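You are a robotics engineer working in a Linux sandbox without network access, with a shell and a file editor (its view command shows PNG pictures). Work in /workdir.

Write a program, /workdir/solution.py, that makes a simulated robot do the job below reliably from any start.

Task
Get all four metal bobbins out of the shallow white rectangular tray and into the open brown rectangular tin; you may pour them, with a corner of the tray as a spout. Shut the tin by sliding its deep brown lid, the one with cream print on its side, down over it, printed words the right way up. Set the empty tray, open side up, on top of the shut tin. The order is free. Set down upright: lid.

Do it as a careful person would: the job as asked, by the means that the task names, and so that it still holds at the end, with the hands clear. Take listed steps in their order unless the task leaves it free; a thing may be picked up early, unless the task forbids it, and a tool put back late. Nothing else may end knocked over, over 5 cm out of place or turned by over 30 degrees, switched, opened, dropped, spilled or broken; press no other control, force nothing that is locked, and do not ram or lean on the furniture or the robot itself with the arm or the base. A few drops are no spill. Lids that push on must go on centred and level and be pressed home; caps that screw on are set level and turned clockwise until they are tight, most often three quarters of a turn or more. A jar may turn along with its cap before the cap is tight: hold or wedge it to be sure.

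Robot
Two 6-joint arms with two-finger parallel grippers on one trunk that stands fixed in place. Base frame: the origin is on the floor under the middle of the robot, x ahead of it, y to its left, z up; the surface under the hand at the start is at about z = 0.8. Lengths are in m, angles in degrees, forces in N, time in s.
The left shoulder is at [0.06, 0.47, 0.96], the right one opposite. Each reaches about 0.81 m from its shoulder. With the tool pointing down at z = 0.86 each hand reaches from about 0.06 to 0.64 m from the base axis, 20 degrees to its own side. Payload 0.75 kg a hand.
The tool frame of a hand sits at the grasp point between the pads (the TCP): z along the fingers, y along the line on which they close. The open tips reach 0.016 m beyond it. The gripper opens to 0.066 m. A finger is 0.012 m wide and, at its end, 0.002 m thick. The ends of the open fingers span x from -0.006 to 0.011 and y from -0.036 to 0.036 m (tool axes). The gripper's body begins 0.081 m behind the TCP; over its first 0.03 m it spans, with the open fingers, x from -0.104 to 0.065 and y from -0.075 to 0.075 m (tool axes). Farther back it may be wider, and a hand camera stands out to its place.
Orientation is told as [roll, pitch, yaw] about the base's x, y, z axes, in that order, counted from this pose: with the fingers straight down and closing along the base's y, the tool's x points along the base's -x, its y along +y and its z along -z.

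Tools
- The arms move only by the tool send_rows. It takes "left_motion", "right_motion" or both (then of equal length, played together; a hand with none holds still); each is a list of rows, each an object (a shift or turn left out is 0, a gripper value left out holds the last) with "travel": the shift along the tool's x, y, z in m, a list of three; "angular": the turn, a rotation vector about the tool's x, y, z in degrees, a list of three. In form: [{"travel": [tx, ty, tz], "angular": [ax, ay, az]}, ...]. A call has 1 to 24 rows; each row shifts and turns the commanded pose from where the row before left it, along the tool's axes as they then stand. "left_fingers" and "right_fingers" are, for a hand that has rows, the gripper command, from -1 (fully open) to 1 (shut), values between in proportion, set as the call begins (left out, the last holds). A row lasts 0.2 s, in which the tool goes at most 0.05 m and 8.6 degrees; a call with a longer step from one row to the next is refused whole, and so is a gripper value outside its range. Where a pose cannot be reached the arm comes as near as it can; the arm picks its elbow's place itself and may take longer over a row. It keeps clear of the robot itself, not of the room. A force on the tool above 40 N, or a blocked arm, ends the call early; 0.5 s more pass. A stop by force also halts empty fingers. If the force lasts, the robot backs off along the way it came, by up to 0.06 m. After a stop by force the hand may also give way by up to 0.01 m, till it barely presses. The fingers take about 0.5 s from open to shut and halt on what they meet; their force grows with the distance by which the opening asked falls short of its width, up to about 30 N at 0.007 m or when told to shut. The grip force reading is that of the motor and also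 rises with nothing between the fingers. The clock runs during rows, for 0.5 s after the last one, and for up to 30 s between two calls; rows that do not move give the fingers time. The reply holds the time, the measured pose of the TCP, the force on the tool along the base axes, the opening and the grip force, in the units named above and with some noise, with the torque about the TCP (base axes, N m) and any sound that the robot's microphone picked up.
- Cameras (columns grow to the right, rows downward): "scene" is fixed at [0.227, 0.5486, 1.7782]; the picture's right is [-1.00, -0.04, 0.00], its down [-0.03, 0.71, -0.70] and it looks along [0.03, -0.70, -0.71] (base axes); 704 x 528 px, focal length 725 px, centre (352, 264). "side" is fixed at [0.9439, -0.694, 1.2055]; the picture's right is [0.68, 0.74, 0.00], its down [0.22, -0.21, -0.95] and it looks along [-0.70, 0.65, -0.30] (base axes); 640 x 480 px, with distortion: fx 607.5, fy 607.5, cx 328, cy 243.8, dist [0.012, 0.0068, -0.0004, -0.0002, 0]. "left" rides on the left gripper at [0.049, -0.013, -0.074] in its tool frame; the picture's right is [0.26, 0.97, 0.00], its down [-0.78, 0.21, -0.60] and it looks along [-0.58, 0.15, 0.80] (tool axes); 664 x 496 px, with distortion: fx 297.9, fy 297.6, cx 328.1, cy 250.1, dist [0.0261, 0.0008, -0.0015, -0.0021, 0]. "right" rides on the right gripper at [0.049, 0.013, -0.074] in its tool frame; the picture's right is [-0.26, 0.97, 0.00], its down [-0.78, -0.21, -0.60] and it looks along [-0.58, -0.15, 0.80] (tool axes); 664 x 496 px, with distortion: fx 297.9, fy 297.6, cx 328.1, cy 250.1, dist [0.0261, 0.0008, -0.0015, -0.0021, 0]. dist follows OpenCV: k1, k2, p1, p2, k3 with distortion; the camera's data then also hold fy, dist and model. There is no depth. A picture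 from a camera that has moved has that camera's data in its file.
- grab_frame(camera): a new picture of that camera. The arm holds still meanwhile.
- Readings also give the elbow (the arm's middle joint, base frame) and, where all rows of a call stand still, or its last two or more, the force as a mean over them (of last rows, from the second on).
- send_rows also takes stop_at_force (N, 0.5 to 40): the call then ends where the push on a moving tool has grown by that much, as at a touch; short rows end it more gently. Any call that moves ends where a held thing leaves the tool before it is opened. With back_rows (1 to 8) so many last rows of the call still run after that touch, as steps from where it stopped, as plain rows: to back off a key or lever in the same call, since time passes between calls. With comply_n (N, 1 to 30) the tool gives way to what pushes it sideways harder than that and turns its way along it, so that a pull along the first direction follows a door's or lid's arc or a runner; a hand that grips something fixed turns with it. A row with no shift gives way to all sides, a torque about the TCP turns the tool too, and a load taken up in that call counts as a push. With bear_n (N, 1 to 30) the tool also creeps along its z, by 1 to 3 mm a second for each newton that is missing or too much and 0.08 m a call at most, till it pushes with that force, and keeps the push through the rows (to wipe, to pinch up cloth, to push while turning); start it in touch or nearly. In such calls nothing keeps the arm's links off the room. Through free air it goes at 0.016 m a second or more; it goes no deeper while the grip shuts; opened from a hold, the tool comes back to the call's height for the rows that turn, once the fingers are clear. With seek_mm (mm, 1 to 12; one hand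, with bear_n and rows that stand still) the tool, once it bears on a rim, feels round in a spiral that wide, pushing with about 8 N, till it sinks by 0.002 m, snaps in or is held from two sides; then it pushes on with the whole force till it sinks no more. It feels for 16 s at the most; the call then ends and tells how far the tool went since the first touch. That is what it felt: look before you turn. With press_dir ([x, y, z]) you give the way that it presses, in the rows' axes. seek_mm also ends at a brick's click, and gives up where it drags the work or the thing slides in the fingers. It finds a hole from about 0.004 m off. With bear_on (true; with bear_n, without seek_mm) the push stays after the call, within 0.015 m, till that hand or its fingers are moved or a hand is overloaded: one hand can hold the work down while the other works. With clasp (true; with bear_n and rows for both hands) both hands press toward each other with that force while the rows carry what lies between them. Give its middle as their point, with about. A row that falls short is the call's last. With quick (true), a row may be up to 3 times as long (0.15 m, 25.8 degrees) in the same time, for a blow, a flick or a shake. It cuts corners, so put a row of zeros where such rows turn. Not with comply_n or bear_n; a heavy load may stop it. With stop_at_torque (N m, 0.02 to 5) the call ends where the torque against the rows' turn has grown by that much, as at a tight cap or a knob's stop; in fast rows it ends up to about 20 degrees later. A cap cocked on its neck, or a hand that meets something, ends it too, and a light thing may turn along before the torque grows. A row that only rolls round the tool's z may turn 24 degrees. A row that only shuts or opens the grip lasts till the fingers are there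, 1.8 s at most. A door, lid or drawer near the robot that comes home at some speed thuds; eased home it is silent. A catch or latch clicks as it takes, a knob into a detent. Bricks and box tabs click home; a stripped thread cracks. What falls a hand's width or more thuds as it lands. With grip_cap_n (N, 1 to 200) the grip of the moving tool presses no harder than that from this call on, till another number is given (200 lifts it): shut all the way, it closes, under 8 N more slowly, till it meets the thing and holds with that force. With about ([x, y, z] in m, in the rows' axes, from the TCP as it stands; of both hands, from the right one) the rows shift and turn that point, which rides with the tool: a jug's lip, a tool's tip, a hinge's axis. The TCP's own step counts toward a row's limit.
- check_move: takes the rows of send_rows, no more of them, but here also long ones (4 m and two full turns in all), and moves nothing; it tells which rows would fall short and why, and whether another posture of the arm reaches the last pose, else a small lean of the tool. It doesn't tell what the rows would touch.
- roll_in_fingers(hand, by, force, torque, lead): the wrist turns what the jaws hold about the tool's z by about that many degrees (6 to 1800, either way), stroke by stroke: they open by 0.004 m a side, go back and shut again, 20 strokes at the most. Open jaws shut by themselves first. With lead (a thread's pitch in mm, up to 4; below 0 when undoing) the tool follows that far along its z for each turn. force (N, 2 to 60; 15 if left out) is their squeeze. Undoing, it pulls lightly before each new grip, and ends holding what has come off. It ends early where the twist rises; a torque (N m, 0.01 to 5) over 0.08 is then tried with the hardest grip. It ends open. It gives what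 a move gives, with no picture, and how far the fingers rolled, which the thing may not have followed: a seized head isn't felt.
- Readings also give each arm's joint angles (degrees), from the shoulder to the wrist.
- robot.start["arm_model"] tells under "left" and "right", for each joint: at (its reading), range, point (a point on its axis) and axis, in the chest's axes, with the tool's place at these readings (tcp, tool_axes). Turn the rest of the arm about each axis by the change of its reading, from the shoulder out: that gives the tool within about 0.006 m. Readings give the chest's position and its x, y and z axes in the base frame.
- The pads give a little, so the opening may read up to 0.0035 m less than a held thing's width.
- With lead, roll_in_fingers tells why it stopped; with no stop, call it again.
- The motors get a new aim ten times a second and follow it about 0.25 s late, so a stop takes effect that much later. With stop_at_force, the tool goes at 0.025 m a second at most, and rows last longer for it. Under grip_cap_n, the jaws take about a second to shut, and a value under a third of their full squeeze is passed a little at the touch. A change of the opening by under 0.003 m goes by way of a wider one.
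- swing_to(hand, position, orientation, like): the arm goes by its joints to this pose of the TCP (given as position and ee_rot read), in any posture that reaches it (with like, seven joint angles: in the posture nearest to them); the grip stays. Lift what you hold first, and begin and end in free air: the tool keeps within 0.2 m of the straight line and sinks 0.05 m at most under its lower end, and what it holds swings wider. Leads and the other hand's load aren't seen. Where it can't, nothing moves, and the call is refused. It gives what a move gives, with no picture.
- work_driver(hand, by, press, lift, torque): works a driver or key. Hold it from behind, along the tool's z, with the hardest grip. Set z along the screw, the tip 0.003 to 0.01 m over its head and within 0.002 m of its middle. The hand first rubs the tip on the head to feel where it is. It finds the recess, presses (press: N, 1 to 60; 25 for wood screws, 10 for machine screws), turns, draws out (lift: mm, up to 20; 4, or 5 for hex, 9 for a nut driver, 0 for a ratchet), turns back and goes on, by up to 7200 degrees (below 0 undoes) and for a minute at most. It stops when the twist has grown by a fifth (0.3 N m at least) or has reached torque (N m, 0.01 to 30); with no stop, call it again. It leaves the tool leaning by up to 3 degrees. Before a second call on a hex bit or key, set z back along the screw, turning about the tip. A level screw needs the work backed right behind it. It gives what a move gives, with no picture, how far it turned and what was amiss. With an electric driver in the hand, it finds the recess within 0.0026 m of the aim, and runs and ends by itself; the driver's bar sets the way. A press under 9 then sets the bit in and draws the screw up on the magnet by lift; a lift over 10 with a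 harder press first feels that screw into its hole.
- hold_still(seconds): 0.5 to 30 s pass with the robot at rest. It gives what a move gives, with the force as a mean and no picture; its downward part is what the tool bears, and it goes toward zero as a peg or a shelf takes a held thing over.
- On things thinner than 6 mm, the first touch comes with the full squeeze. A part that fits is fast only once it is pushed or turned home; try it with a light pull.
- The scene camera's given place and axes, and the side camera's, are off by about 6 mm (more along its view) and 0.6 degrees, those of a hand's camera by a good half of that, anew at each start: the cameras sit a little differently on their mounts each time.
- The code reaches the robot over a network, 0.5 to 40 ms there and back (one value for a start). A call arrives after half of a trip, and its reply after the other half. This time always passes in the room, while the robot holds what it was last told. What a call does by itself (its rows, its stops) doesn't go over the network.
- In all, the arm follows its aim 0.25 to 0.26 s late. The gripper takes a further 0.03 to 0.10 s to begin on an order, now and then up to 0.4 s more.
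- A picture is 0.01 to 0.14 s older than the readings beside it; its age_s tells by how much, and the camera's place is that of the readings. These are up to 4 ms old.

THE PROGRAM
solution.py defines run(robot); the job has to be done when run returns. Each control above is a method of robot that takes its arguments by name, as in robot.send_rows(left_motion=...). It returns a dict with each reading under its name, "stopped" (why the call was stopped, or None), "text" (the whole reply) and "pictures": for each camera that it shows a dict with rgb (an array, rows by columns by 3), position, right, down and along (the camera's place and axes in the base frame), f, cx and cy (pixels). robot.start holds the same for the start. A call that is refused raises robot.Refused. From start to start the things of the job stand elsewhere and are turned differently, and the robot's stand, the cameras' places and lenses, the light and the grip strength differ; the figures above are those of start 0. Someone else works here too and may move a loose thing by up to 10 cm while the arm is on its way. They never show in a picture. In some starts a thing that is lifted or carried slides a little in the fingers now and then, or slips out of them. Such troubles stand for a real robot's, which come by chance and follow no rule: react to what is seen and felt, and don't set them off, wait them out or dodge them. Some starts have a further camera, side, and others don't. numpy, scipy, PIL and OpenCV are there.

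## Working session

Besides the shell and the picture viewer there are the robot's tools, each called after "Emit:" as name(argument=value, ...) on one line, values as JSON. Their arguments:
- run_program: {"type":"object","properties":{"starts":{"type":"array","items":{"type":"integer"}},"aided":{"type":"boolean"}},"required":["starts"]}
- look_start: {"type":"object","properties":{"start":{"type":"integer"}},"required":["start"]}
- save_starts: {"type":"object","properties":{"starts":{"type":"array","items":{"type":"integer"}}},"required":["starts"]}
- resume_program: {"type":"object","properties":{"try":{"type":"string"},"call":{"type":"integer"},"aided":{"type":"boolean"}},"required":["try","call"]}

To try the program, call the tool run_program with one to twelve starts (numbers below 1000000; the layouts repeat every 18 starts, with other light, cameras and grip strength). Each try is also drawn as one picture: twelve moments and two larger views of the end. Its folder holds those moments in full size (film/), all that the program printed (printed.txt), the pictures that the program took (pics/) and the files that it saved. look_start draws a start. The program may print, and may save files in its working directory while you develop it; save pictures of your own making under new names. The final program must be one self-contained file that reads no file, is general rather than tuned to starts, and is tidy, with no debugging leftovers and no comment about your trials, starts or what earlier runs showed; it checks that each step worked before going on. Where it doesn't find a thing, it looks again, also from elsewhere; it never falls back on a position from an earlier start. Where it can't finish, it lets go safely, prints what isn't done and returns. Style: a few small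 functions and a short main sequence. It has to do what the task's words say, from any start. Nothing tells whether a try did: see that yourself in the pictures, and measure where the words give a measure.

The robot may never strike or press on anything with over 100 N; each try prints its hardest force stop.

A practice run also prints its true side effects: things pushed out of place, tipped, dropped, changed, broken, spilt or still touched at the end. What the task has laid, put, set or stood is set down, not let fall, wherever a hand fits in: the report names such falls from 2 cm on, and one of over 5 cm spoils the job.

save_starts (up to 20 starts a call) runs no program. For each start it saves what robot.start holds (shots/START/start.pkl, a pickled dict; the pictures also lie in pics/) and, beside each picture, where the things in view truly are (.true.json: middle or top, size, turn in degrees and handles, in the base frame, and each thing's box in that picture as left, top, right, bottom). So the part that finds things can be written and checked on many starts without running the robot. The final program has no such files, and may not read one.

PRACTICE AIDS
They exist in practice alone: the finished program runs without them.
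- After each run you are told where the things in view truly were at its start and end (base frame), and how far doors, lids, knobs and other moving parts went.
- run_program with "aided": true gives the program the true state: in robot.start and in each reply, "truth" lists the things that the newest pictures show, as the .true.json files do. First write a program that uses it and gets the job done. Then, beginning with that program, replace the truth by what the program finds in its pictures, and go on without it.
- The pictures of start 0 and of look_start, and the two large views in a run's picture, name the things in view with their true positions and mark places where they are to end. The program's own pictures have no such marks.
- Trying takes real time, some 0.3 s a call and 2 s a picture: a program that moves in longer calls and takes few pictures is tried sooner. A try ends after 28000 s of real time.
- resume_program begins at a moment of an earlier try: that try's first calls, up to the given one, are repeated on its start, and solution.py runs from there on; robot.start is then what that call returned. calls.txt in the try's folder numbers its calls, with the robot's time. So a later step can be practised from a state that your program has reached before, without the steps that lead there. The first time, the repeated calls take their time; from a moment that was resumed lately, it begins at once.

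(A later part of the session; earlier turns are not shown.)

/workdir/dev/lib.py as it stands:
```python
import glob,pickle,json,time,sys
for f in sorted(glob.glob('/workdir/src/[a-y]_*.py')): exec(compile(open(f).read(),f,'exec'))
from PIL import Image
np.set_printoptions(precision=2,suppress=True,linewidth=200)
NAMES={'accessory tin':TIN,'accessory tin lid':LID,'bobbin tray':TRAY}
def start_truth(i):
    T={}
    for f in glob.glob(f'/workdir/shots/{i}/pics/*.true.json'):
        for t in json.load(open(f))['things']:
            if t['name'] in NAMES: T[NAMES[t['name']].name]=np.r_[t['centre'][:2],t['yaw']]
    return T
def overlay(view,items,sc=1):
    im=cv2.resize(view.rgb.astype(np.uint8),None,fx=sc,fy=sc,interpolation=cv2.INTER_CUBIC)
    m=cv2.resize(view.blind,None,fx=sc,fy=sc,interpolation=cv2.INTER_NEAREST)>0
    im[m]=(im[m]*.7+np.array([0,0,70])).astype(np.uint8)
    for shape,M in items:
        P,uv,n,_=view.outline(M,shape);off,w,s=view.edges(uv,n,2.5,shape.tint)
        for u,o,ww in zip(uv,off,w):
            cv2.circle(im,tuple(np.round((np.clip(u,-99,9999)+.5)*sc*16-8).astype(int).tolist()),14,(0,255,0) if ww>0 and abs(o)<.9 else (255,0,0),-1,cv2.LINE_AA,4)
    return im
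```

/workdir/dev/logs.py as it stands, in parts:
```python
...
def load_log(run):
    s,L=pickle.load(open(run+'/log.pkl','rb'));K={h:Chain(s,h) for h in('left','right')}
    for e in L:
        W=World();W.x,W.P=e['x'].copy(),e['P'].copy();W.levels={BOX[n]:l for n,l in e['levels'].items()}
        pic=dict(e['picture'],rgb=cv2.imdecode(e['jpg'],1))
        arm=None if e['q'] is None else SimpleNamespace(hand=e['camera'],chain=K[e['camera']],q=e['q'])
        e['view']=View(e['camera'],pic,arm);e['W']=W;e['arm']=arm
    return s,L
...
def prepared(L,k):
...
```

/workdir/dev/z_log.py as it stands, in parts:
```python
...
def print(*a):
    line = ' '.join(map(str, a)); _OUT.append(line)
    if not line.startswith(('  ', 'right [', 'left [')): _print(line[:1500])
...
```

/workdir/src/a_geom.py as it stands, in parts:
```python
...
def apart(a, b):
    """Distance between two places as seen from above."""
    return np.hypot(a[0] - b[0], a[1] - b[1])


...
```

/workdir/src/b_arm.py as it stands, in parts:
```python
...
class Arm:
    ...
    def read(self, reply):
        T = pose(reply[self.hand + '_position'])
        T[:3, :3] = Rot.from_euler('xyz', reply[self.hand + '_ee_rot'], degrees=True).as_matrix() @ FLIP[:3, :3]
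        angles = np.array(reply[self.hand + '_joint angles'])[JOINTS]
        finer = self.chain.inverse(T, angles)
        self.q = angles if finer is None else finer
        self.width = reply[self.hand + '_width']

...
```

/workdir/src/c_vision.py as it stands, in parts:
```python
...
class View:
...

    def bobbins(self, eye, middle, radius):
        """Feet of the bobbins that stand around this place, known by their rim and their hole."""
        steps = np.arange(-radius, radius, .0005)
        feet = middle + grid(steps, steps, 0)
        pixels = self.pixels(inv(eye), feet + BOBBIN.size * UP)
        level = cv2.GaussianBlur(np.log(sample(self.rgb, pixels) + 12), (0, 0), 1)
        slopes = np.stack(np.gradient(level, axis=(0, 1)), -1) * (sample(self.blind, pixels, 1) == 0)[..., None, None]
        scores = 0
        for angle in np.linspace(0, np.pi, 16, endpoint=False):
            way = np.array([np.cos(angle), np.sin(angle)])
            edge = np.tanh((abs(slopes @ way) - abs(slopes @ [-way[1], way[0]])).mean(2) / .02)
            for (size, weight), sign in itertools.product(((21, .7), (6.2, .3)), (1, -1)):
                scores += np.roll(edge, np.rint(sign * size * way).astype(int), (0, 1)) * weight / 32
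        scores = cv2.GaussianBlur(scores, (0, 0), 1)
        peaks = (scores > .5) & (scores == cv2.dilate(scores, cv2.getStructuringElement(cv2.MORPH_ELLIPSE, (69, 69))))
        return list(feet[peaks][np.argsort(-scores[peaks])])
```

```bash
cd /workdir; ls runs | tail -30; grep -n -B22 -A6 "stopped 179\|stopped 213" runs/016_start153/debug.txt | cut -c1-420
```

```text
014_start114
014_start125
014_start126
014_start127
014_start129
014_start130
014_start132
014_start133
014_start134
014_start135
014_start139
014_start140
015_start144
015_start146
015_start149
015_start151
015_start154
015_start158
016_start129
016_start147
016_start148
016_start150
016_start152
016_start153
016_start155
016_start156
016_start157
016_start159
016_start160
016_start161
138-      g155 z 0.880 err [-2.  -1.4 -1.2] [-0.3  0.5 -0. ] F -10.1 w 0.0569 rel [ 65.3 182.   17. ] dyaw 24.0 tilt 0 0 base [0.433, -0.012, 0.837] est-true [ 3.   2.  -1.6]
139-      g156 z 0.897 err [0.  0.2 0.3] [ 0.3 -0.3 -0.1] F -10.6 w 0.0569 rel [ 64.1 181.2  35. ] dyaw 24.0 tilt 1 0 base [0.433, -0.012, 0.837] est-true [ 3.5  2.2 -1.2]
140-   load 159 lid change [ 1.66  0.54  2.25 -0.07 -0.87  0.28] rel [  9.8 126.  139. ] dyaw 0.0 tilt 0 0 base [0.433, -0.012, 0.837] est-true [2.7 1.8 0.7]
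141-   spot 159 right tin True share 1.00 at 0.435 -0.010 8.9 moved 0.0 true err [2.2 2.1] -0.1
142-   load 161 lid change [ 0.42 -0.09  0.27  0.06  0.87 -0.57] rel [ 19.   30.4 122. ] dyaw -1.0 tilt 23 0 base [0.433, -0.012, 0.837] est-true [3.4 2.7 1.2]
143-      g162 z 0.967 err [ 0.5 -0.2  1.3] [ 0.  0. -0.] F 0.6 w 0.0569 rel [ 19.7  28.3 109. ] dyaw 0.0 tilt 24 0 base [0.433, -0.012, 0.837] est-true [3.8 1.6 1.2]
144-      g163 z 0.953 err [1.1 1.2 5.2] [ 0.5 -0.4  0.4] F 5.1 w 0.0569 rel [18.4 26.5 99. ] dyaw 0.0 tilt 24 0 base [0.433, -0.012, 0.837] est-true [3.9 2.8 0.9]
145-      g164 z 0.942 err [-0.5  1.   0. ] [ 0.   0.  -0.2] F 6.3 w 0.0569 rel [17.9 23.5 83. ] dyaw 0.0 tilt 24 0 base [0.433, -0.012, 0.837] est-true [4.1 2.2 0.9]
146-      g165 z 0.937 err [-1.4 -1.5 -1.5] [ 0.   0.2 -0.1] F -0.6 w 0.0569 rel [15.9 23.8 76. ] dyaw 0.0 tilt 23 0 base [0.433, -0.012, 0.837] est-true [4.  2.2 1.4]
147-      g166 z 0.936 err [ 0.5  0.4 -0.4] [ 0.2 -0.  -0.1] F -3.6 w 0.0569 rel [ 8.5 21.9 76. ] dyaw 0.0 tilt 24 0 base [0.433, -0.012, 0.837] est-true [3.5 2.7 1.5]
148-      g167 z 0.935 err [-0.7  0.8 -0.6] [-0.  -0.1  0.4] F -3.5 w 0.0569 rel [ 6.2 20.3 76. ] dyaw 0.0 tilt 23 0 base [0.434, -0.012, 0.837] est-true [3.8 1.9 0.4]
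149-      g168 z 0.933 err [0.1 0.6 0.1] [-0.1  0.1  0.1] F -4.3 w 0.0569 rel [ 3.3 20.7 74. ] dyaw 0.0 tilt 22 0 base [0.435, -0.012, 0.837] est-true [4.3 2.3 0.7]
150-      g169 z 0.931 err [-0.3 -0.6  0.7] [ 0.1 -0.1  0.2] F -3.6 w 0.0569 rel [ 1.9 22.  72. ] dyaw -1.0 tilt 22 0 base [0.436, -0.012, 0.837] est-true [4.3 2.5 0.8]
151-      g170 z 0.929 err [-0.1 -0.3 -0.3] [-0.1  0.2  0. ] F -4.7 w 0.0569 rel [-0.3 21.4 69. ] dyaw -1.0 tilt 22 0 base [0.437, -0.011, 0.837] est-true [3.4 2.2 0.7]
152-      g171 z 0.930 err [0.5 0.4 0.6] [0.4 0.1 0. ] F -4.7 w 0.0569 rel [-0.5 16.3 72. ] dyaw 0.0 tilt 21 0 base [0.437, -0.011, 0.837] est-true [ 3.7  2.4 -0.1]
153-      g172 z 0.931 err [ 1.1 -0.4  0.1] [ 0.1 -0.  -0.4] F -5.1 w 0.0569 rel [-1.4 11.3 72. ] dyaw 0.0 tilt 18 0 base [0.437, -0.01, 0.837] est-true [ 3.2  1.9 -0.2]
154-      g173 z 0.931 err [ 0.3  0.5 -0.2] [-0.1 -0.1 -0.1] F -5.0 w 0.0569 rel [ 0.3  8.1 70. ] dyaw 0.0 tilt 14 0 base [0.437, -0.007, 0.837] est-true [3.7 1.8 0.5]
155-      g174 z 0.930 err [-0.2  0.4 -0.1] [ 0.1  0.1 -0. ] F -6.0 w 0.0569 rel [ 0.9  5.9 69. ] dyaw 0.0 tilt 10 0 base [0.437, -0.005, 0.837] est-true [3.5 1.9 0.3]
156-      g175 z 0.928 err [ 0.2 -0.5  0.3] [-0.  -0.3 -0.1] F -6.9 w 0.0569 rel [ 0.5  3.  69. ] dyaw 0.0 tilt 6 0 base [0.437, -0.005, 0.837] est-true [ 3.1  2.  -1. ]
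157-      g176 z 0.924 err [0.1 0.3 0. ] [ 0.1 -0.1 -0.1] F -7.5 w 0.0569 rel [ 0.3  2.  64. ] dyaw 0.0 tilt 3 0 base [0.437, -0.003, 0.837] est-true [ 2.8  2.3 -0.5]
158-      g177 z 0.917 err [-0.8  0.6 -0.5] [-0.   0.5 -0.1] F -7.1 w 0.0569 rel [ 0.8 -1.1 56. ] dyaw 0.0 tilt 0 0 base [0.437, -0.003, 0.837] est-true [ 3.   1.4 -0.5]
159-      g178 z 0.907 err [ -1.1  -1.8 -10.3] [-1.   0.6  0. ] F 2.0 w 0.0569 rel [ 0.2  1.  37. ] dyaw 0.0 tilt 1 0 base [0.436, -0.004, 0.837] est-true [ 2.3  2.2 -1.3]
160:   !! stopped 179 stopped in row 1 (right hand): the force on the tool passed its limit at 40 N (the readings are from after the stop); the commanded pose is now the measured one :: time: 286.3 | left_position: [0.3272, 0.4194, 1.1064] | left_ee_rot: [-2.3, 0.7, 0.8] | left_ft_force: [-1.5, -0.3, -1.9] | left_ft_torque: [-0.06, -0.16, 0.0] | left_width: 0.066 | left_finger_force: 0.2 | left_joint angles: [9.0, -1
161-stopped in row 1 (right hand): the force on the tool passed its limit at 40 N (the readings are from after the stop); the commanded pose is now the measured one
162-      g180 z 0.901 err [-0.9 -1.5 -7.6] [-0.5  0.4 -0.1] F -5.0 w 0.0569 rel [ 0.  0. 33.] dyaw 0.0 tilt 2 0 base [0.434, -0.007, 0.837] est-true [ 2.6  1.6 -0.7]
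163-      g181 z 0.913 err [ 0.6  0.5 -3.5] [ 0.1  0.1 -0.1] F -6.0 w 0.0569 rel [-1.1 -0.8 49. ] dyaw 0.0 tilt 1 0 base [0.433, -0.008, 0.837] est-true [ 2.4  1.3 -0.5]
164-      g182 z 0.930 err [-0.5 -1.7 -0.7] [-0.5  0.2 -0. ] F -9.4 w 0.0569 rel [ 0.  0. 69.] dyaw 0.0 tilt 2 0 base [0.431, -0.012, 0.837] est-true [ 2.3  2.  -0.7]
165-   load 185 lid change [-1.13 -0.16  0.14 -0.03 -0.2   0.19] rel [  5.3 122.7 136. ] dyaw 0.0 tilt 0 0 base [0.43, -0.014, 0.837] est-true [2.5 2.1 0.4]
166-   spot 185 right tin True share 1.00 at 0.432 -0.012 9.2 moved 3.8 true err [2.1 1.8] 0.2
--
170-the right hand met something
171-      g190 z 0.967 err [-1.9 -1.5 -6.1] [-0.3  0.5 -0.1] F -6.9 w 0.0569 rel [ 22.8  28.8 102. ] dyaw 0.0 tilt 24 0 base [0.43, -0.014, 0.837] est-true [4.9 3.3 1.2]
172-      g191 z 0.979 err [-1.1 -1.3 -1.9] [-0.3  0.3 -0. ] F -10.0 w 0.0569 rel [ 21.6  28.  118. ] dyaw 0.0 tilt 24 0 base [0.43, -0.014, 0.837] est-true [4.6 2.4 1.4]
173-   load 194 lid change [-1.56 -0.1   0.63 -0.05 -0.37  0.3 ] rel [  9.8 126.  142. ] dyaw 0.0 tilt 1 0 base [0.43, -0.014, 0.837] est-true [2.9 2.6 0.9]
174-   spot 194 right tin True share 1.00 at 0.432 -0.012 9.2 moved 0.3 true err [2.5 2. ] 0.2
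175-   load 196 lid change [-0.23 -0.17 -0.16 -0.01 -0.12  0.13] rel [ 20.   30.2 124. ] dyaw 0.0 tilt 23 0 base [0.43, -0.014, 0.837] est-true [3.  1.6 1.1]
176-      g197 z 0.967 err [-1.3  1.3  9.2] [ 0.9 -0.6  0.4] F 6.4 w 0.0569 rel [ 19.7  28.3 117. ] dyaw 0.0 tilt 24 0 base [0.43, -0.014, 0.837] est-true [2.2 2.3 0.9]
177-      g198 z 0.953 err [-0.2 -0.8 -2.9] [-0.2  0.4 -0.1] F 4.9 w 0.0569 rel [17.5 27.6 91. ] dyaw 0.0 tilt 23 0 base [0.43, -0.014, 0.837] est-true [2.3 2.  1.1]
178-      g199 z 0.942 err [ 0.6 -0.7  1.3] [-0.2 -0.5  0.4] F 5.6 w 0.0569 rel [15.1 24.9 84. ] dyaw 0.0 tilt 23 0 base [0.43, -0.014, 0.837] est-true [2.4 1.5 1.2]
179-      g200 z 0.937 err [-1.5 -2.1 -4.9] [-0.2  0.5  0.1] F 1.2 w 0.0569 rel [13.9 24.1 73. ] dyaw 0.0 tilt 23 0 base [0.43, -0.014, 0.837] est-true [2.4 1.5 1.1]
180-      g201 z 0.936 err [-0.2 -0.8 -1. ] [-0.1  0.1 -0.3] F -4.1 w 0.0569 rel [ 7.5 22.1 76. ] dyaw 0.0 tilt 23 0 base [0.43, -0.014, 0.837] est-true [2.1 1.6 0.9]
181-      g202 z 0.935 err [-0.8  0.9 -1. ] [0.2 0.2 0.2] F -3.6 w 0.0569 rel [ 4.4 21.6 75. ] dyaw 0.0 tilt 23 0 base [0.431, -0.013, 0.837] est-true [2.1 1.8 1. ]
182-      g203 z 0.933 err [0.6 0.3 0.6] [ 0.2 -0.2  0.2] F -4.3 w 0.0569 rel [ 3.8 21.7 74. ] dyaw -1.0 tilt 23 0 base [0.434, -0.013, 0.837] est-true [2.9 1.7 1.2]
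183-      g204 z 0.931 err [-0.4  0.7  0.5] [0.2 0.  0.2] F -3.3 w 0.0569 rel [ 0.7 21.2 72. ] dyaw -1.0 tilt 22 0 base [0.434, -0.013, 0.837] est-true [2.7 1.7 0.6]
184-      g205 z 0.929 err [-0.5  0.   0.6] [-0.1 -0.1  0.2] F -3.3 w 0.0569 rel [-1.5 20.6 70. ] dyaw -1.0 tilt 22 0 base [0.434, -0.013, 0.837] est-true [2.2 1.5 0.7]
185-      g206 z 0.930 err [-0.3  0.   0.3] [-0.   0.5  0.1] F -5.3 w 0.0569 rel [-0.  17.3 71. ] dyaw -1.0 tilt 21 0 base [0.435, -0.012, 0.837] est-true [2.5 2.1 0.6]
186-      g207 z 0.931 err [ 0.3 -1.2 -0.8] [ 0.  -0.2 -0.2] F -4.2 w 0.0569 rel [ 0.1 13.2 71. ] dyaw 0.0 tilt 18 0 base [0.435, -0.011, 0.837] est-true [ 2.6  2.1 -0.1]
187-      g208 z 0.930 err [ 0.2  0.1 -1.3] [ 0.1 -0.1  0. ] F -5.0 w 0.0569 rel [-0.6  9.2 69. ] dyaw 0.0 tilt 14 0 base [0.435, -0.009, 0.837] est-true [1.8 2.3 0.3]
188-      g209 z 0.930 err [ 0.7 -0.4  1. ] [-0.1  0.1 -0.1] F -6.6 w 0.0569 rel [-1.   6.2 70. ] dyaw 0.0 tilt 10 0 base [0.435, -0.008, 0.837] est-true [1.7 2.2 0.5]
189-      g210 z 0.928 err [-0.3  0.2  0.2] [ 0.  -0.3 -0.1] F -7.4 w 0.0569 rel [ 0.5  3.  68. ] dyaw 0.0 tilt 6 0 base [0.435, -0.006, 0.837] est-true [ 1.8  1.6 -0.1]
190-      g211 z 0.924 err [-0.3  0.1  0.3] [-0.1  0.  -0.1] F -7.2 w 0.0569 rel [ 0.2  1.  64. ] dyaw 0.0 tilt 3 0 base [0.435, -0.005, 0.837] est-true [ 1.6  1.1 -0.2]
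191-      g212 z 0.917 err [-0.   0.3 -0.3] [-0.1  0.1 -0. ] F -6.6 w 0.0569 rel [-0.2 -1.  56. ] dyaw 0.0 tilt 0 0 base [0.435, -0.005, 0.837] est-true [ 1.6  1.1 -0.3]
192:   !! stopped 213 stopped in row 3 (right hand): the force on the tool passed its limit at 40 N (the readings are from after the stop); the commanded pose is now the measured one :: time: 328.9 | left_position: [0.3273, 0.4195, 1.1066] | left_ee_rot: [-2.2, 0.7, 0.8] | left_ft_force: [0.0, -0.6, -0.6] | left_ft_torque: [0.01, -0.03, 0.0] | left_width: 0.066 | left_finger_force: 0.1 | left_joint angles: [9.0, -15.
193-stopped in row 3 (right hand): the force on the tool passed its limit at 40 N (the readings are from after the stop); the commanded pose is now the measured one
194-      g214 z 0.906 err [-0.  -0.  -5.6] [-0.2  0.3 -0. ] F -0.8 w 0.0569 rel [ 0.  0. 36.] dyaw 0.0 tilt 2 0 base [0.433, -0.007, 0.837] est-true [1.5 1.5 4.1]
195-      g215 z 0.918 err [-0.1 -0.4 -5.6] [-0.2  0.2  0.3] F -3.9 w 0.0569 rel [ 0.  0. 48.] dyaw 0.0 tilt 1 0 base [0.431, -0.01, 0.837] est-true [1.8 2.2 4.2]
196-      g216 z 0.935 err [ 0.3 -0.5  0.4] [-0.  -0.   0.1] F -6.4 w 0.0569 rel [ 0.  0. 71.] dyaw 0.0 tilt 1 0 base [0.429, -0.012, 0.837] est-true [2.  1.4 4.1]
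197-   load 219 lid change [ -1.33  -0.19 -11.15   0.02   1.16   0.01] rel [ 58.9 180.   86. ] dyaw 24.0 tilt 1 0 base [0.428, -0.014, 0.837] est-true [3.6 1.8 1.5]
198-      g220 z 0.894 err [1.4 2.1 5.8] [ 1.  -0.4 -0.1] F 7.2 w 0.0569 rel [ 57.7 179.2  26. ] dyaw 24.0 tilt 1 0 base [0.428, -0.014, 0.837] est-true [3.1 2.3 1.8]
```

```bash
cd /workdir; cat runs/016_start153/printed.txt | cut -c1-300; cat dev/ov.py; cat dev/logs.py; for s in 155 156; do cat runs/016_start$s/printed.txt | cut -c1-200; grep -n "bobbins" runs/016_start$s/debug.txt; done
```

```text
stopped in row 1 (right hand): the force on the tool passed its limit at 40 N (the readings are from after the stop); the commanded pose is now the measured one
the right hand met something
stopped in row 3 (right hand): the force on the tool passed its limit at 40 N (the readings are from after the stop); the commanded pose is now the measured one
real 833 cpu 73 calls 314
exec(open('/workdir/dev/logs.py').read())
if __name__=='__main__':
    s,L=load_log(sys.argv[1]);ims=[]
    for k,e in enumerate(L):
        if str(e['n']) in sys.argv[3:]:
            e,v,W,items=prepared(L,k)
            im=overlay(v,items+[(b,inv(W.eye(v))@W.pose(b)) for b in W.levels],1);cv2.putText(im,str(e['n']),(5,20),0,.7,(255,255,0),2);ims.append(cv2.resize(im,(664,496)))
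    while len(ims)%2: ims.append(ims[0]*0)
    Image.fromarray(np.vstack([np.hstack(ims[i:i+2]) for i in range(0,len(ims),2)])).save(sys.argv[2])
exec(open('/workdir/dev/lib.py').read())
BOX={b.name:b for b in (TIN,LID,TRAY)}
def load_log(run):
    s,L=pickle.load(open(run+'/log.pkl','rb'));K={h:Chain(s,h) for h in('left','right')}
    for e in L:
        W=World();W.x,W.P=e['x'].copy(),e['P'].copy();W.levels={BOX[n]:l for n,l in e['levels'].items()}
        pic=dict(e['picture'],rgb=cv2.imdecode(e['jpg'],1))
        arm=None if e['q'] is None else SimpleNamespace(hand=e['camera'],chain=K[e['camera']],q=e['q'])
        e['view']=View(e['camera'],pic,arm);e['W']=W;e['arm']=arm
    return s,L
BOX['bobbin']=BOBBIN
def prepared(L,k):
    e=L[k];v=e['view'];W=L[min(k+1,len(L)-1)]['W'];items=[]
    if e['arm']:
        M=inv(W.mount(v))
        for part in Fingers(e['width']).parts: v.cover(M,part)
    lv=dict(e['W'].levels);lv.update(W.levels);W=copy.copy(W);W.levels=lv
    if e['load']:
        b=BOX[e['load'][0]];nxt=L[min(k+1,len(L)-1)]['load'];held=e['load'][1]
        if b is not BOBBIN: items.append((b,M@held))
    return e,v,W,items
the bobbin is no longer there
real 642 cpu 70 calls 232
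6:   bobbins 7 [-12.5   4.8] [-11.5   4.8] [-12.    4.8] [-12.5   4.8]
14:   bobbins 17 [-11.    5.3]
40:   bobbins 45 [-10.6   6.9] [-10.1   6.9] [-11.1   6.9]
42:   bobbins 47 [-10.1   6.4]
68:   bobbins 75 [-9.9  6.9] [-9.9  6.4]
70:   bobbins 77 [-10.4   5.9]
96:   bobbins 105 [-10.2   7.2]
98:   bobbins 107
105:   bobbins 111 [-10.2   7.1]
106:   bobbins 113 [-9.7  6.6]
132:   bobbins 141
the bobbin is no longer there
the fingers missed the bobbin
real 689 cpu 72 calls 241
7:   bobbins 9 [-5.4  4.6] [-5.9  5.1] [-5.4  5.1] [-5.9  4.6]
17:   bobbins 19 [-3.9  4.1]
42:   bobbins 47 [-3.9  3.8] [-3.4  3.8] [-3.9  3.8]
45:   bobbins 49
51:   bobbins 51 [-3.8  3.7] [-4.3  4.2] [-3.8  4.2]
54:   bobbins 53 [-3.8  4.2]
80:   bobbins 81 [-3.6  4.9] [-3.1  4.9]
82:   bobbins 83 [-2.6  4.4]
108:   bobbins 111 [-5.1  4.2]
110:   bobbins 113 [-5.1  4.2]
127:   bobbins 128 [-4.4  4.1]
129:   bobbins 130 [-2.9  3.6]
155:   bobbins 158
```

```bash
cd /workdir; sed -n 160p runs/016_start153/debug.txt; sed -n 192p runs/016_start153/debug.txt; sed -n 172,184p runs/016_start153/calls.txt | cut -c1-600; sed -n 198,300p runs/016_start153/debug.txt | cut -c1-200 | tail -75 | head -45
```

```text
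   !! stopped 179 stopped in row 1 (right hand): the force on the tool passed its limit at 40 N (the readings are from after the stop); the commanded pose is now the measured one :: time: 286.3 | left_position: [0.3272, 0.4194, 1.1064] | left_ee_rot: [-2.3, 0.7, 0.8] | left_ft_force: [-1.5, -0.3, -1.9] | left_ft_torque: [-0.06, -0.16, 0.0] | left_width: 0.066 | left_finger_force: 0.2 | left_joint angles: [9.0, -15.8, 0.0, 97.9, 2.4, 98.2, 10.1] | left_elbow: [0.0355, 0.4748, 1.2635] | right_position: [0.4346, -0.0079, 0.8956] | right_ee_rot: [-1.1, -8.1, 7.8] | right_ft_force: [-16.3, -22.6, -7.1] | right_ft_torque: [0.31, -0.33, 0.05] | right_width: 0.0569 | right_finger_force: 24.8 | right_joint angles: [53.1, 53.9, 0.0, 35.3, -6.5, 85.9, 45.6] | right_elbow: [0.2275, -0.2474, 1.0875] | right joints allow a turn about the tool's z of: [130.0, -220.0] | chest position: [0.0, -0.0, 0.9601] | chest axes: [[1.0, 0.0, 0.0], [0.0, 1.0, 0.0], [0.0, 0.0, 1.0]] | stops so far: 1, the hardest at 40 N | stopped in row 1 (right hand): the force on the tool passed its limit at 40 N (the readings are from after the stop); the commanded pose is now the measured one
   !! stopped 213 stopped in row 3 (right hand): the force on the tool passed its limit at 40 N (the readings are from after the stop); the commanded pose is now the measured one :: time: 328.9 | left_position: [0.3273, 0.4195, 1.1066] | left_ee_rot: [-2.2, 0.7, 0.8] | left_ft_force: [0.0, -0.6, -0.6] | left_ft_torque: [0.01, -0.03, 0.0] | left_width: 0.066 | left_finger_force: 0.1 | left_joint angles: [9.0, -15.8, 0.0, 97.8, 2.4, 98.3, 10.1] | left_elbow: [0.0355, 0.4748, 1.2635] | right_position: [0.4328, -0.0093, 0.9012] | right_ee_rot: [-0.6, -8.1, 7.6] | right_ft_force: [-18.8, -25.6, -7.3] | right_ft_torque: [0.27, -0.33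, 0.04] | right_width: 0.0569 | right_finger_force: 25.0 | right_joint angles: [53.1, 52.5, 0.0, 36.7, -6.1, 85.5, 45.7] | right_elbow: [0.2251, -0.2519, 1.0931] | right joints allow a turn about the tool's z of: [130.0, -220.0] | chest position: [0.0, -0.0, 0.9601] | chest axes: [[1.0, 0.0, 0.0], [0.0, 1.0, 0.0], [0.0, 0.0, 1.0]] | stops so far: 2, the hardest at 40 N | stopped in row 3 (right hand): the force on the tool passed its limit at 40 N (the readings are from after the stop); the commanded pose is now the measured one
172 276.4 s send_rows
173 277.8 s send_rows
174 279.3 s send_rows
175 280.9 s send_rows
176 282.4 s send_rows
177 284.2 s send_rows
178 285.6 s send_rows
179 286.3 s send_rows
180 287.4 s send_rows
181 288.6 s send_rows
182 289.7 s send_rows
183 290.7 s send_rows
184 293.4 s send_rows
      g220 z 0.894 err [1.4 2.1 5.8] [ 1.  -0.4 -0.1] F 7.2 w 0.0569 rel [ 57.7 179.2  26. ] dyaw 24.0 tilt 1 0 base [0.428, -0.014, 0.837] est-true [3.1 2.3 1.8]
      g221 z 0.884 err [ 0.9  0.5 -0.5] [-0.  -0.3  0.1] F 5.8 w 0.0569 rel [ 58.7 179.   10. ] dyaw 24.0 tilt 0 0 base [0.428, -0.014, 0.837] est-true [3.7 1.4 1.5]
      g222 z 0.877 err [ 0.4  1.7 -0.1] [ 0.3 -0.1 -0.3] F 6.0 w 0.0569 rel [ 58.7 179.    4. ] dyaw 24.0 tilt 0 0 base [0.428, -0.014, 0.837] est-true [3.3 2.4 0.9]
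      g223 z 0.872 err [1.2 1.9 0.9] [ 0.4 -0.3  0.1] F 8.7 w 0.0569 rel [ 58.6 178.    0. ] dyaw 24.0 tilt 0 0 base [0.428, -0.014, 0.837] est-true [4.  1.4 0.9]
      g225 z 0.879 err [ 0.1 -0.6 -3.5] [-0.1  0.2 -0. ] F -7.0 w 0.0661 
      g226 z 0.890 err [-1.9 -2.  -1.4] [-0.2  0.3 -0. ] F -9.3 w 0.0661 
      g227 z 0.907 err [-0.8 -1.8 -0.5] [-0.2  0.2 -0.2] F -9.6 w 0.0661 
   spot 230 right lid True share 1.00 at 0.401 -0.198 33.4 moved 0.8 true err [3.5 1.3] 0.4
   spot 232 right lid True share 1.00 at 0.401 -0.198 33.4 moved 0.4 true err [3.2 1. ] 0.4
      g234 z 0.897 err [ 0.8  0.4 -1.5] [ 0.1 -0.4 -0. ] F 6.9 w 0.0661 
      g235 z 0.884 err [-2.8 -1.5 -3.8] [-0.2  0.7 -0. ] F 3.1 w 0.0661 
      g236 z 0.872 err [-1.1 -1.  -0.9] [0.2 0.3 0. ] F 2.8 w 0.0661 
      g237 z 0.863 err [ 1.2 -0.4 -0.2] [-0.  -0.2 -0. ] F 2.9 w 0.0661 
   grip 238 right 0 -> 0.0573 force 25.0
      g239 z 0.869 err [-1.1  0.8 -0.7] [0.2 0.  0.4] F -10.1 w 0.0573 rel [ 58.4 177.    6. ] dyaw 24.0 tilt 0 0 base [0.428, -0.014, 0.837] est-true [ 4.1  1.2 -0.8]
      g240 z 0.881 err [-1.1  0.4 -0.3] [0.2 0.2 0.3] F -11.1 w 0.0573 rel [ 58.6 178.   18. ] dyaw 24.0 tilt 0 0 base [0.428, -0.014, 0.837] est-true [ 4.2  1.8 -0.5]
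      g241 z 0.898 err [ 1.1 -1.2 -0.1] [-0.3 -0.2  0. ] F -11.7 w 0.0573 rel [ 56.8 179.3  35. ] dyaw 24.0 tilt 0 0 base [0.428, -0.014, 0.837] est-true [ 4.2  1.6 -0.3]
   load 244 lid change [ 0.07  0.74  1.14 -0.03  0.21  0.07] rel [ 28.4 128.1 133. ] dyaw 0.0 tilt 1 0 base [0.428, -0.014, 0.837] est-true [3.  2.8 1.1]
   spot 244 right tin True share 0.98 at 0.431 -0.012 9.1 moved 1.9 true err [2.5 2.1] 0.1
   load 246 lid change [ 0.61 -0.19 -0.2  -0.01 -0.04  0.03] rel [-16.4  30.9 129. ] dyaw 0.0 tilt 24 0 base [0.428, -0.014, 0.837] est-true [3.8 1.8 0.6]
      g247 z 0.969 err [ 0.2 -0.  -0.7] [ 0.2 -0.2  0.1] F 5.1 w 0.0573 rel [-17.7  29.1 108. ] dyaw 0.0 tilt 24 0 base [0.428, -0.014, 0.837] est-true [3.5 2.5 0.2]
      g248 z 0.955 err [ 0.  -0.2 -1.6] [ 0.1  0.2 -0.1] F 5.6 w 0.0573 rel [-17.  27.  93.] dyaw 0.0 tilt 24 0 base [0.428, -0.014, 0.837] est-true [3.3 2.2 0.3]
      g249 z 0.944 err [ 0.5 -1.2 -1.8] [ 0.   0.1 -0.1] F 5.4 w 0.0573 rel [-15.2  25.7  82. ] dyaw 0.0 tilt 24 0 base [0.428, -0.014, 0.837] est-true [3.4 1.9 0. ]
      g250 z 0.939 err [-0.7 -0.9 -3.3] [-0.2  0.2  0.1] F 4.6 w 0.0573 rel [-11.5  23.1  75. ] dyaw 0.0 tilt 24 0 base [0.428, -0.014, 0.837] est-true [3.  1.8 0.6]
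      g251 z 0.938 err [-0.2 -1.2 -6.2] [-0.4  0.1  0.1] F 0.6 w 0.0573 rel [-6.6 22.3 72. ] dyaw 0.0 tilt 24 0 base [0.428, -0.014, 0.837] est-true [ 3.4  1.9 -0.2]
      g252 z 0.937 err [-1.5 -0.1 -4.7] [-0.2  0.1  0.1] F -0.4 w 0.0573 rel [-6. 22. 72.] dyaw 1.0 tilt 23 0 base [0.423, -0.014, 0.837] est-true [3.8 2.1 0.3]
      g253 z 0.935 err [ 0.   0.1 -1.4] [ 0.1  0.4 -0.3] F 0.4 w 0.0573 rel [-3.9 22.8 73. ] dyaw 0.0 tilt 23 0 base [0.423, -0.014, 0.837] est-true [3.6 2.5 0.1]
      g254 z 0.932 err [-0.2  0.3  0.3] [ 0.2 -0.2 -0.2] F -1.5 w 0.0573 rel [-1.3 22.3 72. ] dyaw 1.0 tilt 22 0 base [0.422, -0.014, 0.837] est-true [3.6 2.2 0.4]
      g255 z 0.930 err [ 0.   1.  -1.2] [-0.2 -0.1  0. ] F -1.8 w 0.0573 rel [ 0.5 20.1 68. ] dyaw 2.0 tilt 22 0 base [0.422, -0.014, 0.837] est-true [3.9 1.8 0.9]
      g256 z 0.931 err [-1.3 -1.9  1.2] [ 0.1 -0.2 -0.1] F -3.2 w 0.0573 rel [ 0.2 18.1 72. ] dyaw 2.0 tilt 21 0 base [0.421, -0.015, 0.837] est-true [3.2 2.5 0.5]
      g257 z 0.932 err [0.3 0.  0.2] [ 0.2  0.  -0. ] F -3.9 w 0.0573 rel [-1.1 12.3 71. ] dyaw 0.0 tilt 18 0 base [0.421, -0.013, 0.837] est-true [2.9 2.5 0.9]
      g258 z 0.932 err [ 0.8 -0.9 -0. ] [ 0.1  0.2 -0.3] F -4.0 w 0.0573 rel [-1.9  8.3 70. ] dyaw 0.0 tilt 14 0 base [0.421, -0.012, 0.837] est-true [2.8 1.6 0.7]
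      g259 z 0.931 err [-0.  -0.4  0. ] [-0.4 -0.1 -0.1] F -3.6 w 0.0573 rel [-0.2  5.1 69. ] dyaw 0.0 tilt 10 0 base [0.421, -0.01, 0.837] est-true [3.1 1.7 0.5]
      g260 z 0.929 err [ 0.9  0.  -0. ] [ 0.4  0.  -0.1] F -4.2 w 0.0573 rel [-1.3  4.3 67. ] dyaw 0.0 tilt 7 0 base [0.421, -0.008, 0.837] est-true [2.5 2.6 0.6]
      g261 z 0.925 err [-0.4  0.4  0.5] [-0.  -0.2 -0. ] F -5.6 w 0.0573 rel [ 0.2  1.  64. ] dyaw 0.0 tilt 3 0 base [0.421, -0.007, 0.837] est-true [2.5 1.8 0.1]
      g262 z 0.918 err [-0.6  0.9  0.1] [-0.   0.  -0.1] F -3.9 w 0.0573 rel [-0.2 -1.  56. ] dyaw 0.0 tilt 0 0 base [0.421, -0.007, 0.837] est-true [2.2 2.1 0.1]
      g263 z 0.908 err [ 0.1  0.3 -1.3] [-0.1 -0.1  0. ] F 5.6 w 0.0573 rel [-0.8  1.1 45. ] dyaw 0.0 tilt 0 0 base [0.421, -0.006, 0.837] est-true [ 2.5  2.1 -0.3]
      g264 z 0.896 err [0.1 0.1 1.2] [ 0.1 -0.1  0. ] F 5.0 w 0.0573 rel [-1.   0.2 34. ] dyaw 0.0 tilt 0 0 base [0.421, -0.007, 0.838] est-true [2.5 1.8 0.2]
      g265 z 0.884 err [ 0.7  0.7 -0.6] [ 0.2  0.3 -0.2] F 5.2 w 0.0573 rel [ 0.  0. 22.] dyaw 0.0 tilt 0 0 base [0.422, -0.007, 0.837] est-true [ 3.3  2.3 -0.6]
      g266 z 0.874 err [ 0.8 -0.9  0.7] [ 0.1 -0.2 -0.3] F 5.4 w 0.0573 rel [ 0.1  1.  13. ] dyaw 0.0 tilt 0 0 base [0.422, -0.007, 0.837] est-true [ 3.1  1.8 -0.3]
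      g267 z 0.867 err [ 0.6 -0.6  0.2] [-0.1 -0.1 -0.1] F 5.7 w 0.0573 rel [0.1 1.  5. ] dyaw 1.0 tilt 0 0 base [0.422, -0.007, 0.837] est-true [3.  2.2 0.2]
      g268 z 0.862 err [1.7 0.5 4.7] [ 0.  -0.3  0.1] F 10.7 w 0.0573 rel [-1.   0.1  5. ] dyaw 1.0 tilt 0 0 base [0.422, -0.007, 0.837] est-true [ 2.9  2.2 -0.3]
      g270 z 0.872 err [ -3.1  -4.  -12.9] [-1.   0.8 -0.1] F -3.2 w 0.0657 
      g271 z 0.884 err [-1.6 -2.7 -5.1] [-0.7  0.5 -0.1] F -8.2 w 0.0657 
      g272 z 0.900 err [-0.1  1.   0.5] [ 0.1 -0.1  0.1] F -9.2 w 0.0657 
```

```bash
cd /workdir; python3 dev/ov.py runs/016_start155 pics/o1.png 105 107; python3 dev/ov.py runs/016_start156 pics/o2.png 47 49; python3 -c "
from PIL import Image
a,b=Image.open('pics/o1.png'),Image.open('pics/o2.png');c=Image.new('RGB',(a.width,a.height*2));c.paste(a,(0,0));c.paste(b,(0,a.height));c.save('pics/o3.png')"
```

```text
(no output)
```

View /workdir/pics/o3.png

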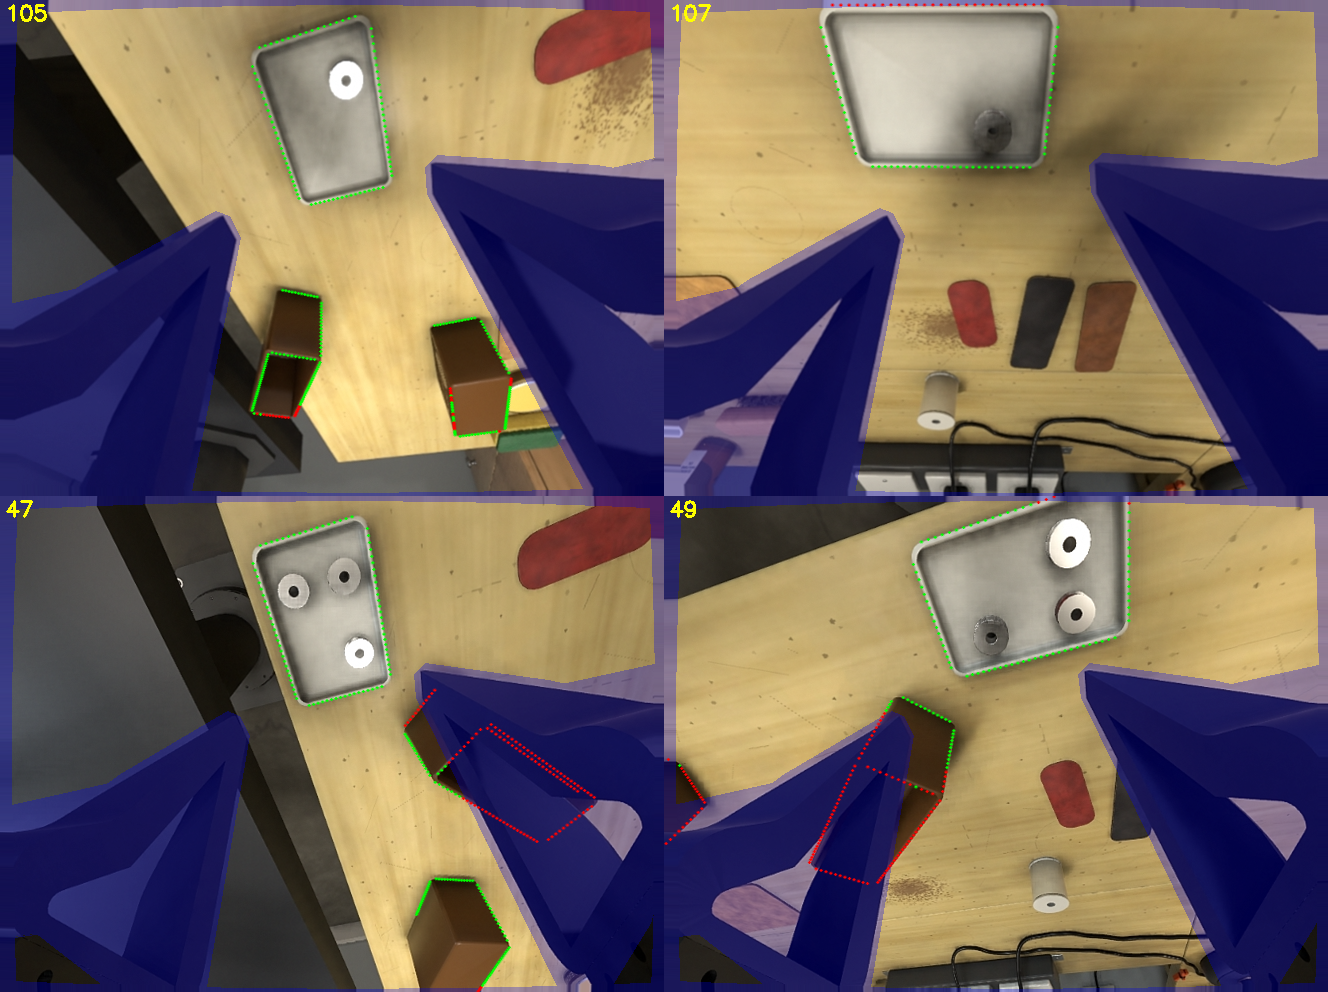

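```bash
cd /workdir; cat dev/t7.py; cat dev/lib.py | head -60; cat dev/b5.py | head -60
```

```text
exec(open('/workdir/dev/lib.py').read())
def lean(T): return np.degrees(np.arccos(-T[2,2]))
def plan(cell,T):
    W=cell.world;W.levels={};o='';ok=[]
    for b in (TIN,LID,TRAY): W.put(b,T[b.name])
    try:
        feet=[apply(W.pose(TRAY),(a*.025,b*.017,FLOOR)) for a in(1,-1) for b in(1,-1)]
        arm=bobbin_arm(cell,np.mean(feet,0));d=cell.choose(bobbin_drops(cell,arm),'drop');o+=f'{arm.hand} drop {d.cost:.1f} lean {lean(d.poses[0]):.0f} z {apply(d.poses[0],PINCH)[2]:.3f} '
        g=[cell.choose(bobbin_grips(cell,arm,f,feet),'bobbin') for f in feet]
        o+=str([(round(float(p.cost),1),round(lean(p.poses[0]))) for p in g])
    except Trouble as e: o+='!!'+str(e)
    try:
        p=cell.choose(takings(cell,LID,TIN,list(hooking())),'lid');o+=f' | lid {p.arm.hand} {p.cost:.1f} lean {lean(p.grip):.0f}'
    except Trouble as e: o+=' | !!'+str(e)
    W.put(LID,T['tin'],SEAT);del W.levels[TIN]
    try:
        p=cell.choose(takings(cell,TRAY,LID,[lowering(pose(LID.size*UP,(0,0,f))) for f in(0,180)]),'tray');o+=f' | tray {p.arm.hand} {p.cost:.1f} lean {lean(p.grip):.0f} {apply(p.grip,PINCH)[:2]}'
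    except Trouble as e: o+=' | !!'+str(e)
    return o
if __name__=='__main__':
  for i in range(18):
    s=pickle.load(open(f'shots/{i}/start.pkl','rb'));cell=Cell(SimpleNamespace(start=s));t=time.time()
    print(i,plan(cell,start_truth(i)),f'{time.time()-t:.1f}s')
import glob,pickle,json,time,sys
for f in sorted(glob.glob('/workdir/src/[a-y]_*.py')): exec(compile(open(f).read(),f,'exec'))
from PIL import Image
np.set_printoptions(precision=2,suppress=True,linewidth=200)
NAMES={'accessory tin':TIN,'accessory tin lid':LID,'bobbin tray':TRAY}
def start_truth(i):
    T={}
    for f in glob.glob(f'/workdir/shots/{i}/pics/*.true.json'):
        for t in json.load(open(f))['things']:
            if t['name'] in NAMES: T[NAMES[t['name']].name]=np.r_[t['centre'][:2],t['yaw']]
    return T
def overlay(view,items,sc=1):
    im=cv2.resize(view.rgb.astype(np.uint8),None,fx=sc,fy=sc,interpolation=cv2.INTER_CUBIC)
    m=cv2.resize(view.blind,None,fx=sc,fy=sc,interpolation=cv2.INTER_NEAREST)>0
    im[m]=(im[m]*.7+np.array([0,0,70])).astype(np.uint8)
    for shape,M in items:
        P,uv,n,_=view.outline(M,shape);off,w,s=view.edges(uv,n,2.5,shape.tint)
        for u,o,ww in zip(uv,off,w):
            cv2.circle(im,tuple(np.round((np.clip(u,-99,9999)+.5)*sc*16-8).astype(int).tolist()),14,(0,255,0) if ww>0 and abs(o)<.9 else (255,0,0),-1,cv2.LINE_AA,4)
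    return im
exec(open('/workdir/dev/bench.py').read())
import os
B=pickle.load(open('/tmp/B.pkl','rb'))
steps=np.arange(-.075,.075,.0005)
if not os.path.exists('/tmp/B2.pkl'):
    for o in B:
        v=get(SET[o['i']])[0];o['mid']=apply(o['tray'],FLOOR*UP);feet=o['mid']+grid(steps,steps,0);u=v.pixels(inv(o['eye']),feet+BOBBIN.size*UP)
        o['rgb']=sample(v.rgb,u).astype(np.uint8);o['blind']=sample(v.blind,u,1)
    pickle.dump(B,open('/tmp/B2.pkl','wb'))
B=pickle.load(open('/tmp/B2.pkl','rb'))
def maps(o,blur=1,k=.02):
    level=cv2.GaussianBlur(np.log(np.float32(o['rgb'])+12),(0,0),blur)
    gx,gy=(g*(o['blind']==0)[...,None] for g in np.gradient(level,axis=(0,1)))
    rim=hole=dark=0
    for a in np.linspace(0,np.pi,16,endpoint=False):
        w=np.array([np.cos(a),np.sin(a)])
        ac=gx*np.float32(w[0])+gy*np.float32(w[1]);al=gy*np.float32(w[0])-gx*np.float32(w[1])
        e=np.tanh((abs(ac).mean(2)-abs(al).mean(2))/k)
        for s in(1,-1):
            rim+=np.roll(e,np.rint(-21*s*w).astype(int),(0,1))/32
            hole+=np.roll(e,np.rint(-6.2*s*w).astype(int),(0,1))/32
    return rim,hole
def test(name,score,M):
    tp=[];fp=[];err=[]
    for o,m in zip(B,M):
        sc=cv2.GaussianBlur(np.float32(score(*m)),(0,0),1);feet=o['mid']+grid(steps,steps,0)
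        pk=(sc==cv2.dilate(sc,np.ones((41,41))))&(TRAY.gap(apply(inv(o['tray']),feet))<-.009)&(sc>0)
        P,S=feet[pk],sc[pk];used=np.zeros(len(P),bool)
        for f in o['feet']:
            i,j=np.rint((f-o['mid'])[:2]/.0005+150).astype(int)
            d=np.linalg.norm(P-f,axis=1) if len(P) else np.array([1.])
            if o['blind'][i-21:i+22,j-21:j+22].any(): used|=d<.004;continue
            if d.min()<.003: used[d.argmin()]=True;tp.append((S[d.argmin()],o['i'],f));err.append(d.min())
            else: tp.append((0,o['i'],f))
        fp+=[(s,o['i'],p) for s,p in zip(S[~used],P[~used])]
    tp.sort(key=lambda t:t[0]);fp.sort(key=lambda t:-t[0])
    print(name,len(tp),'low',np.array([t[0] for t in tp[:8]]),np.percentile([t[0] for t in tp],[5,50]),'false',np.array([t[0] for t in fp[:8]]),'err',np.percentile(err,[50,95])*1000)
    return tp,fp
for blur,k in((1,.02),(1,.01),(.7,.02),(1,.04)):
    M=[maps(o,blur,k) for o in B];print(blur,k)
    test('rim',lambda r,h:r,M)
    test('geo',lambda r,h:np.sqrt(np.maximum(r,0)*np.maximum(h,0)),M)
    res=test('.7r+.3h',lambda r,h:.7*r+.3*h,M)
    if (blur,k)==(1,.02): tp,fp=res
ims=[]
for s,i,f in tp[:8]+fp[:8]:
    o=next(o for o in B if o['i']==i);c=(f-o['mid'])[:2]/.0005+150
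    im=cv2.resize(cv2.getRectSubPix(o['rgb'],(80,80),(c[1],c[0])),(160,160),interpolation=cv2.INTER_CUBIC);cv2.circle(im,(80,80),42,(0,255,0),1);cv2.putText(im,f"{s:.2f} {SET[i]['run'][4:]} {SET[i]['n']}",(2,12),0,.45,(0,255,255),1);ims.append(im)
sheet(ims,'/tmp/a.png',8)
```

```bash
cd /workdir; cp -r src src_v4; cat > dev/t21.py <<'E'
exec(open('/workdir/dev/logs.py').read())
import inspect
src=open('/workdir/src/c_vision.py').read()
a=src.index('    def bobbins');body=src[a:].replace("return list(feet[peaks][np.argsort(-scores[peaks])])","return feet,scores")
ns=dict(globals());exec('class V:\n'+body,ns)
out=[]
for run in sorted(glob.glob('/workdir/runs/016_*'))+sorted(glob.glob('/workdir/runs/014_*')):
    s,L=load_log(run)
    for k,e in enumerate(L):
        for eye,middle,radius,feet in e.get('bobbins',[]):
            if radius<.03:
                e,v,W,items=prepared(L,k)
                F,S=ns['V'].bobbins(v,eye,middle,radius)
                i=np.unravel_index(S.argmax(),S.shape);d=np.linalg.norm(F-F[i],axis=-1)
                out.append((round(float(S.max()),2),round(float(S[d>.004].max()),2),round(apart(F[i],middle)*1000,1),run[-12:],e['n']))
out.sort()
for o in out[:14]:print(o)
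print(len(out),max(o[1] for o in out),np.percentile([o[2] for o in out],[50,90,99]))
E
OMP_NUM_THREADS=1 python3 dev/t21.py
```

```text
(0.48, 0.31, np.float64(0.7), '016_start155', 107)
(0.5, 0.35, np.float64(1.0), '016_start159', 47)
(0.5, 0.43, np.float64(1.8), '016_start156', 49)
(0.51, 0.44, np.float64(0.5), '016_start156', 53)
(0.52, 0.37, np.float64(0.7), '016_start155', 113)
(0.55, 0.41, np.float64(1.1), '016_start155', 17)
(0.56, 0.42, np.float64(3.6), '014_start139', 18)
(0.57, 0.29, np.float64(0.5), '014_start139', 78)
(0.57, 0.38, np.float64(1.0), '016_start159', 17)
(0.58, 0.43, np.float64(0.0), '016_start150', 47)
(0.59, 0.35, np.float64(4.6), '016_start150', 17)
(0.6, 0.36, np.float64(1.4), '014_start125', 48)
(0.6, 0.53, np.float64(0.5), '016_start152', 108)
(0.61, 0.31, np.float64(1.1), '016_start161', 114)
102 0.58 [1.   5.09 7.79]
```

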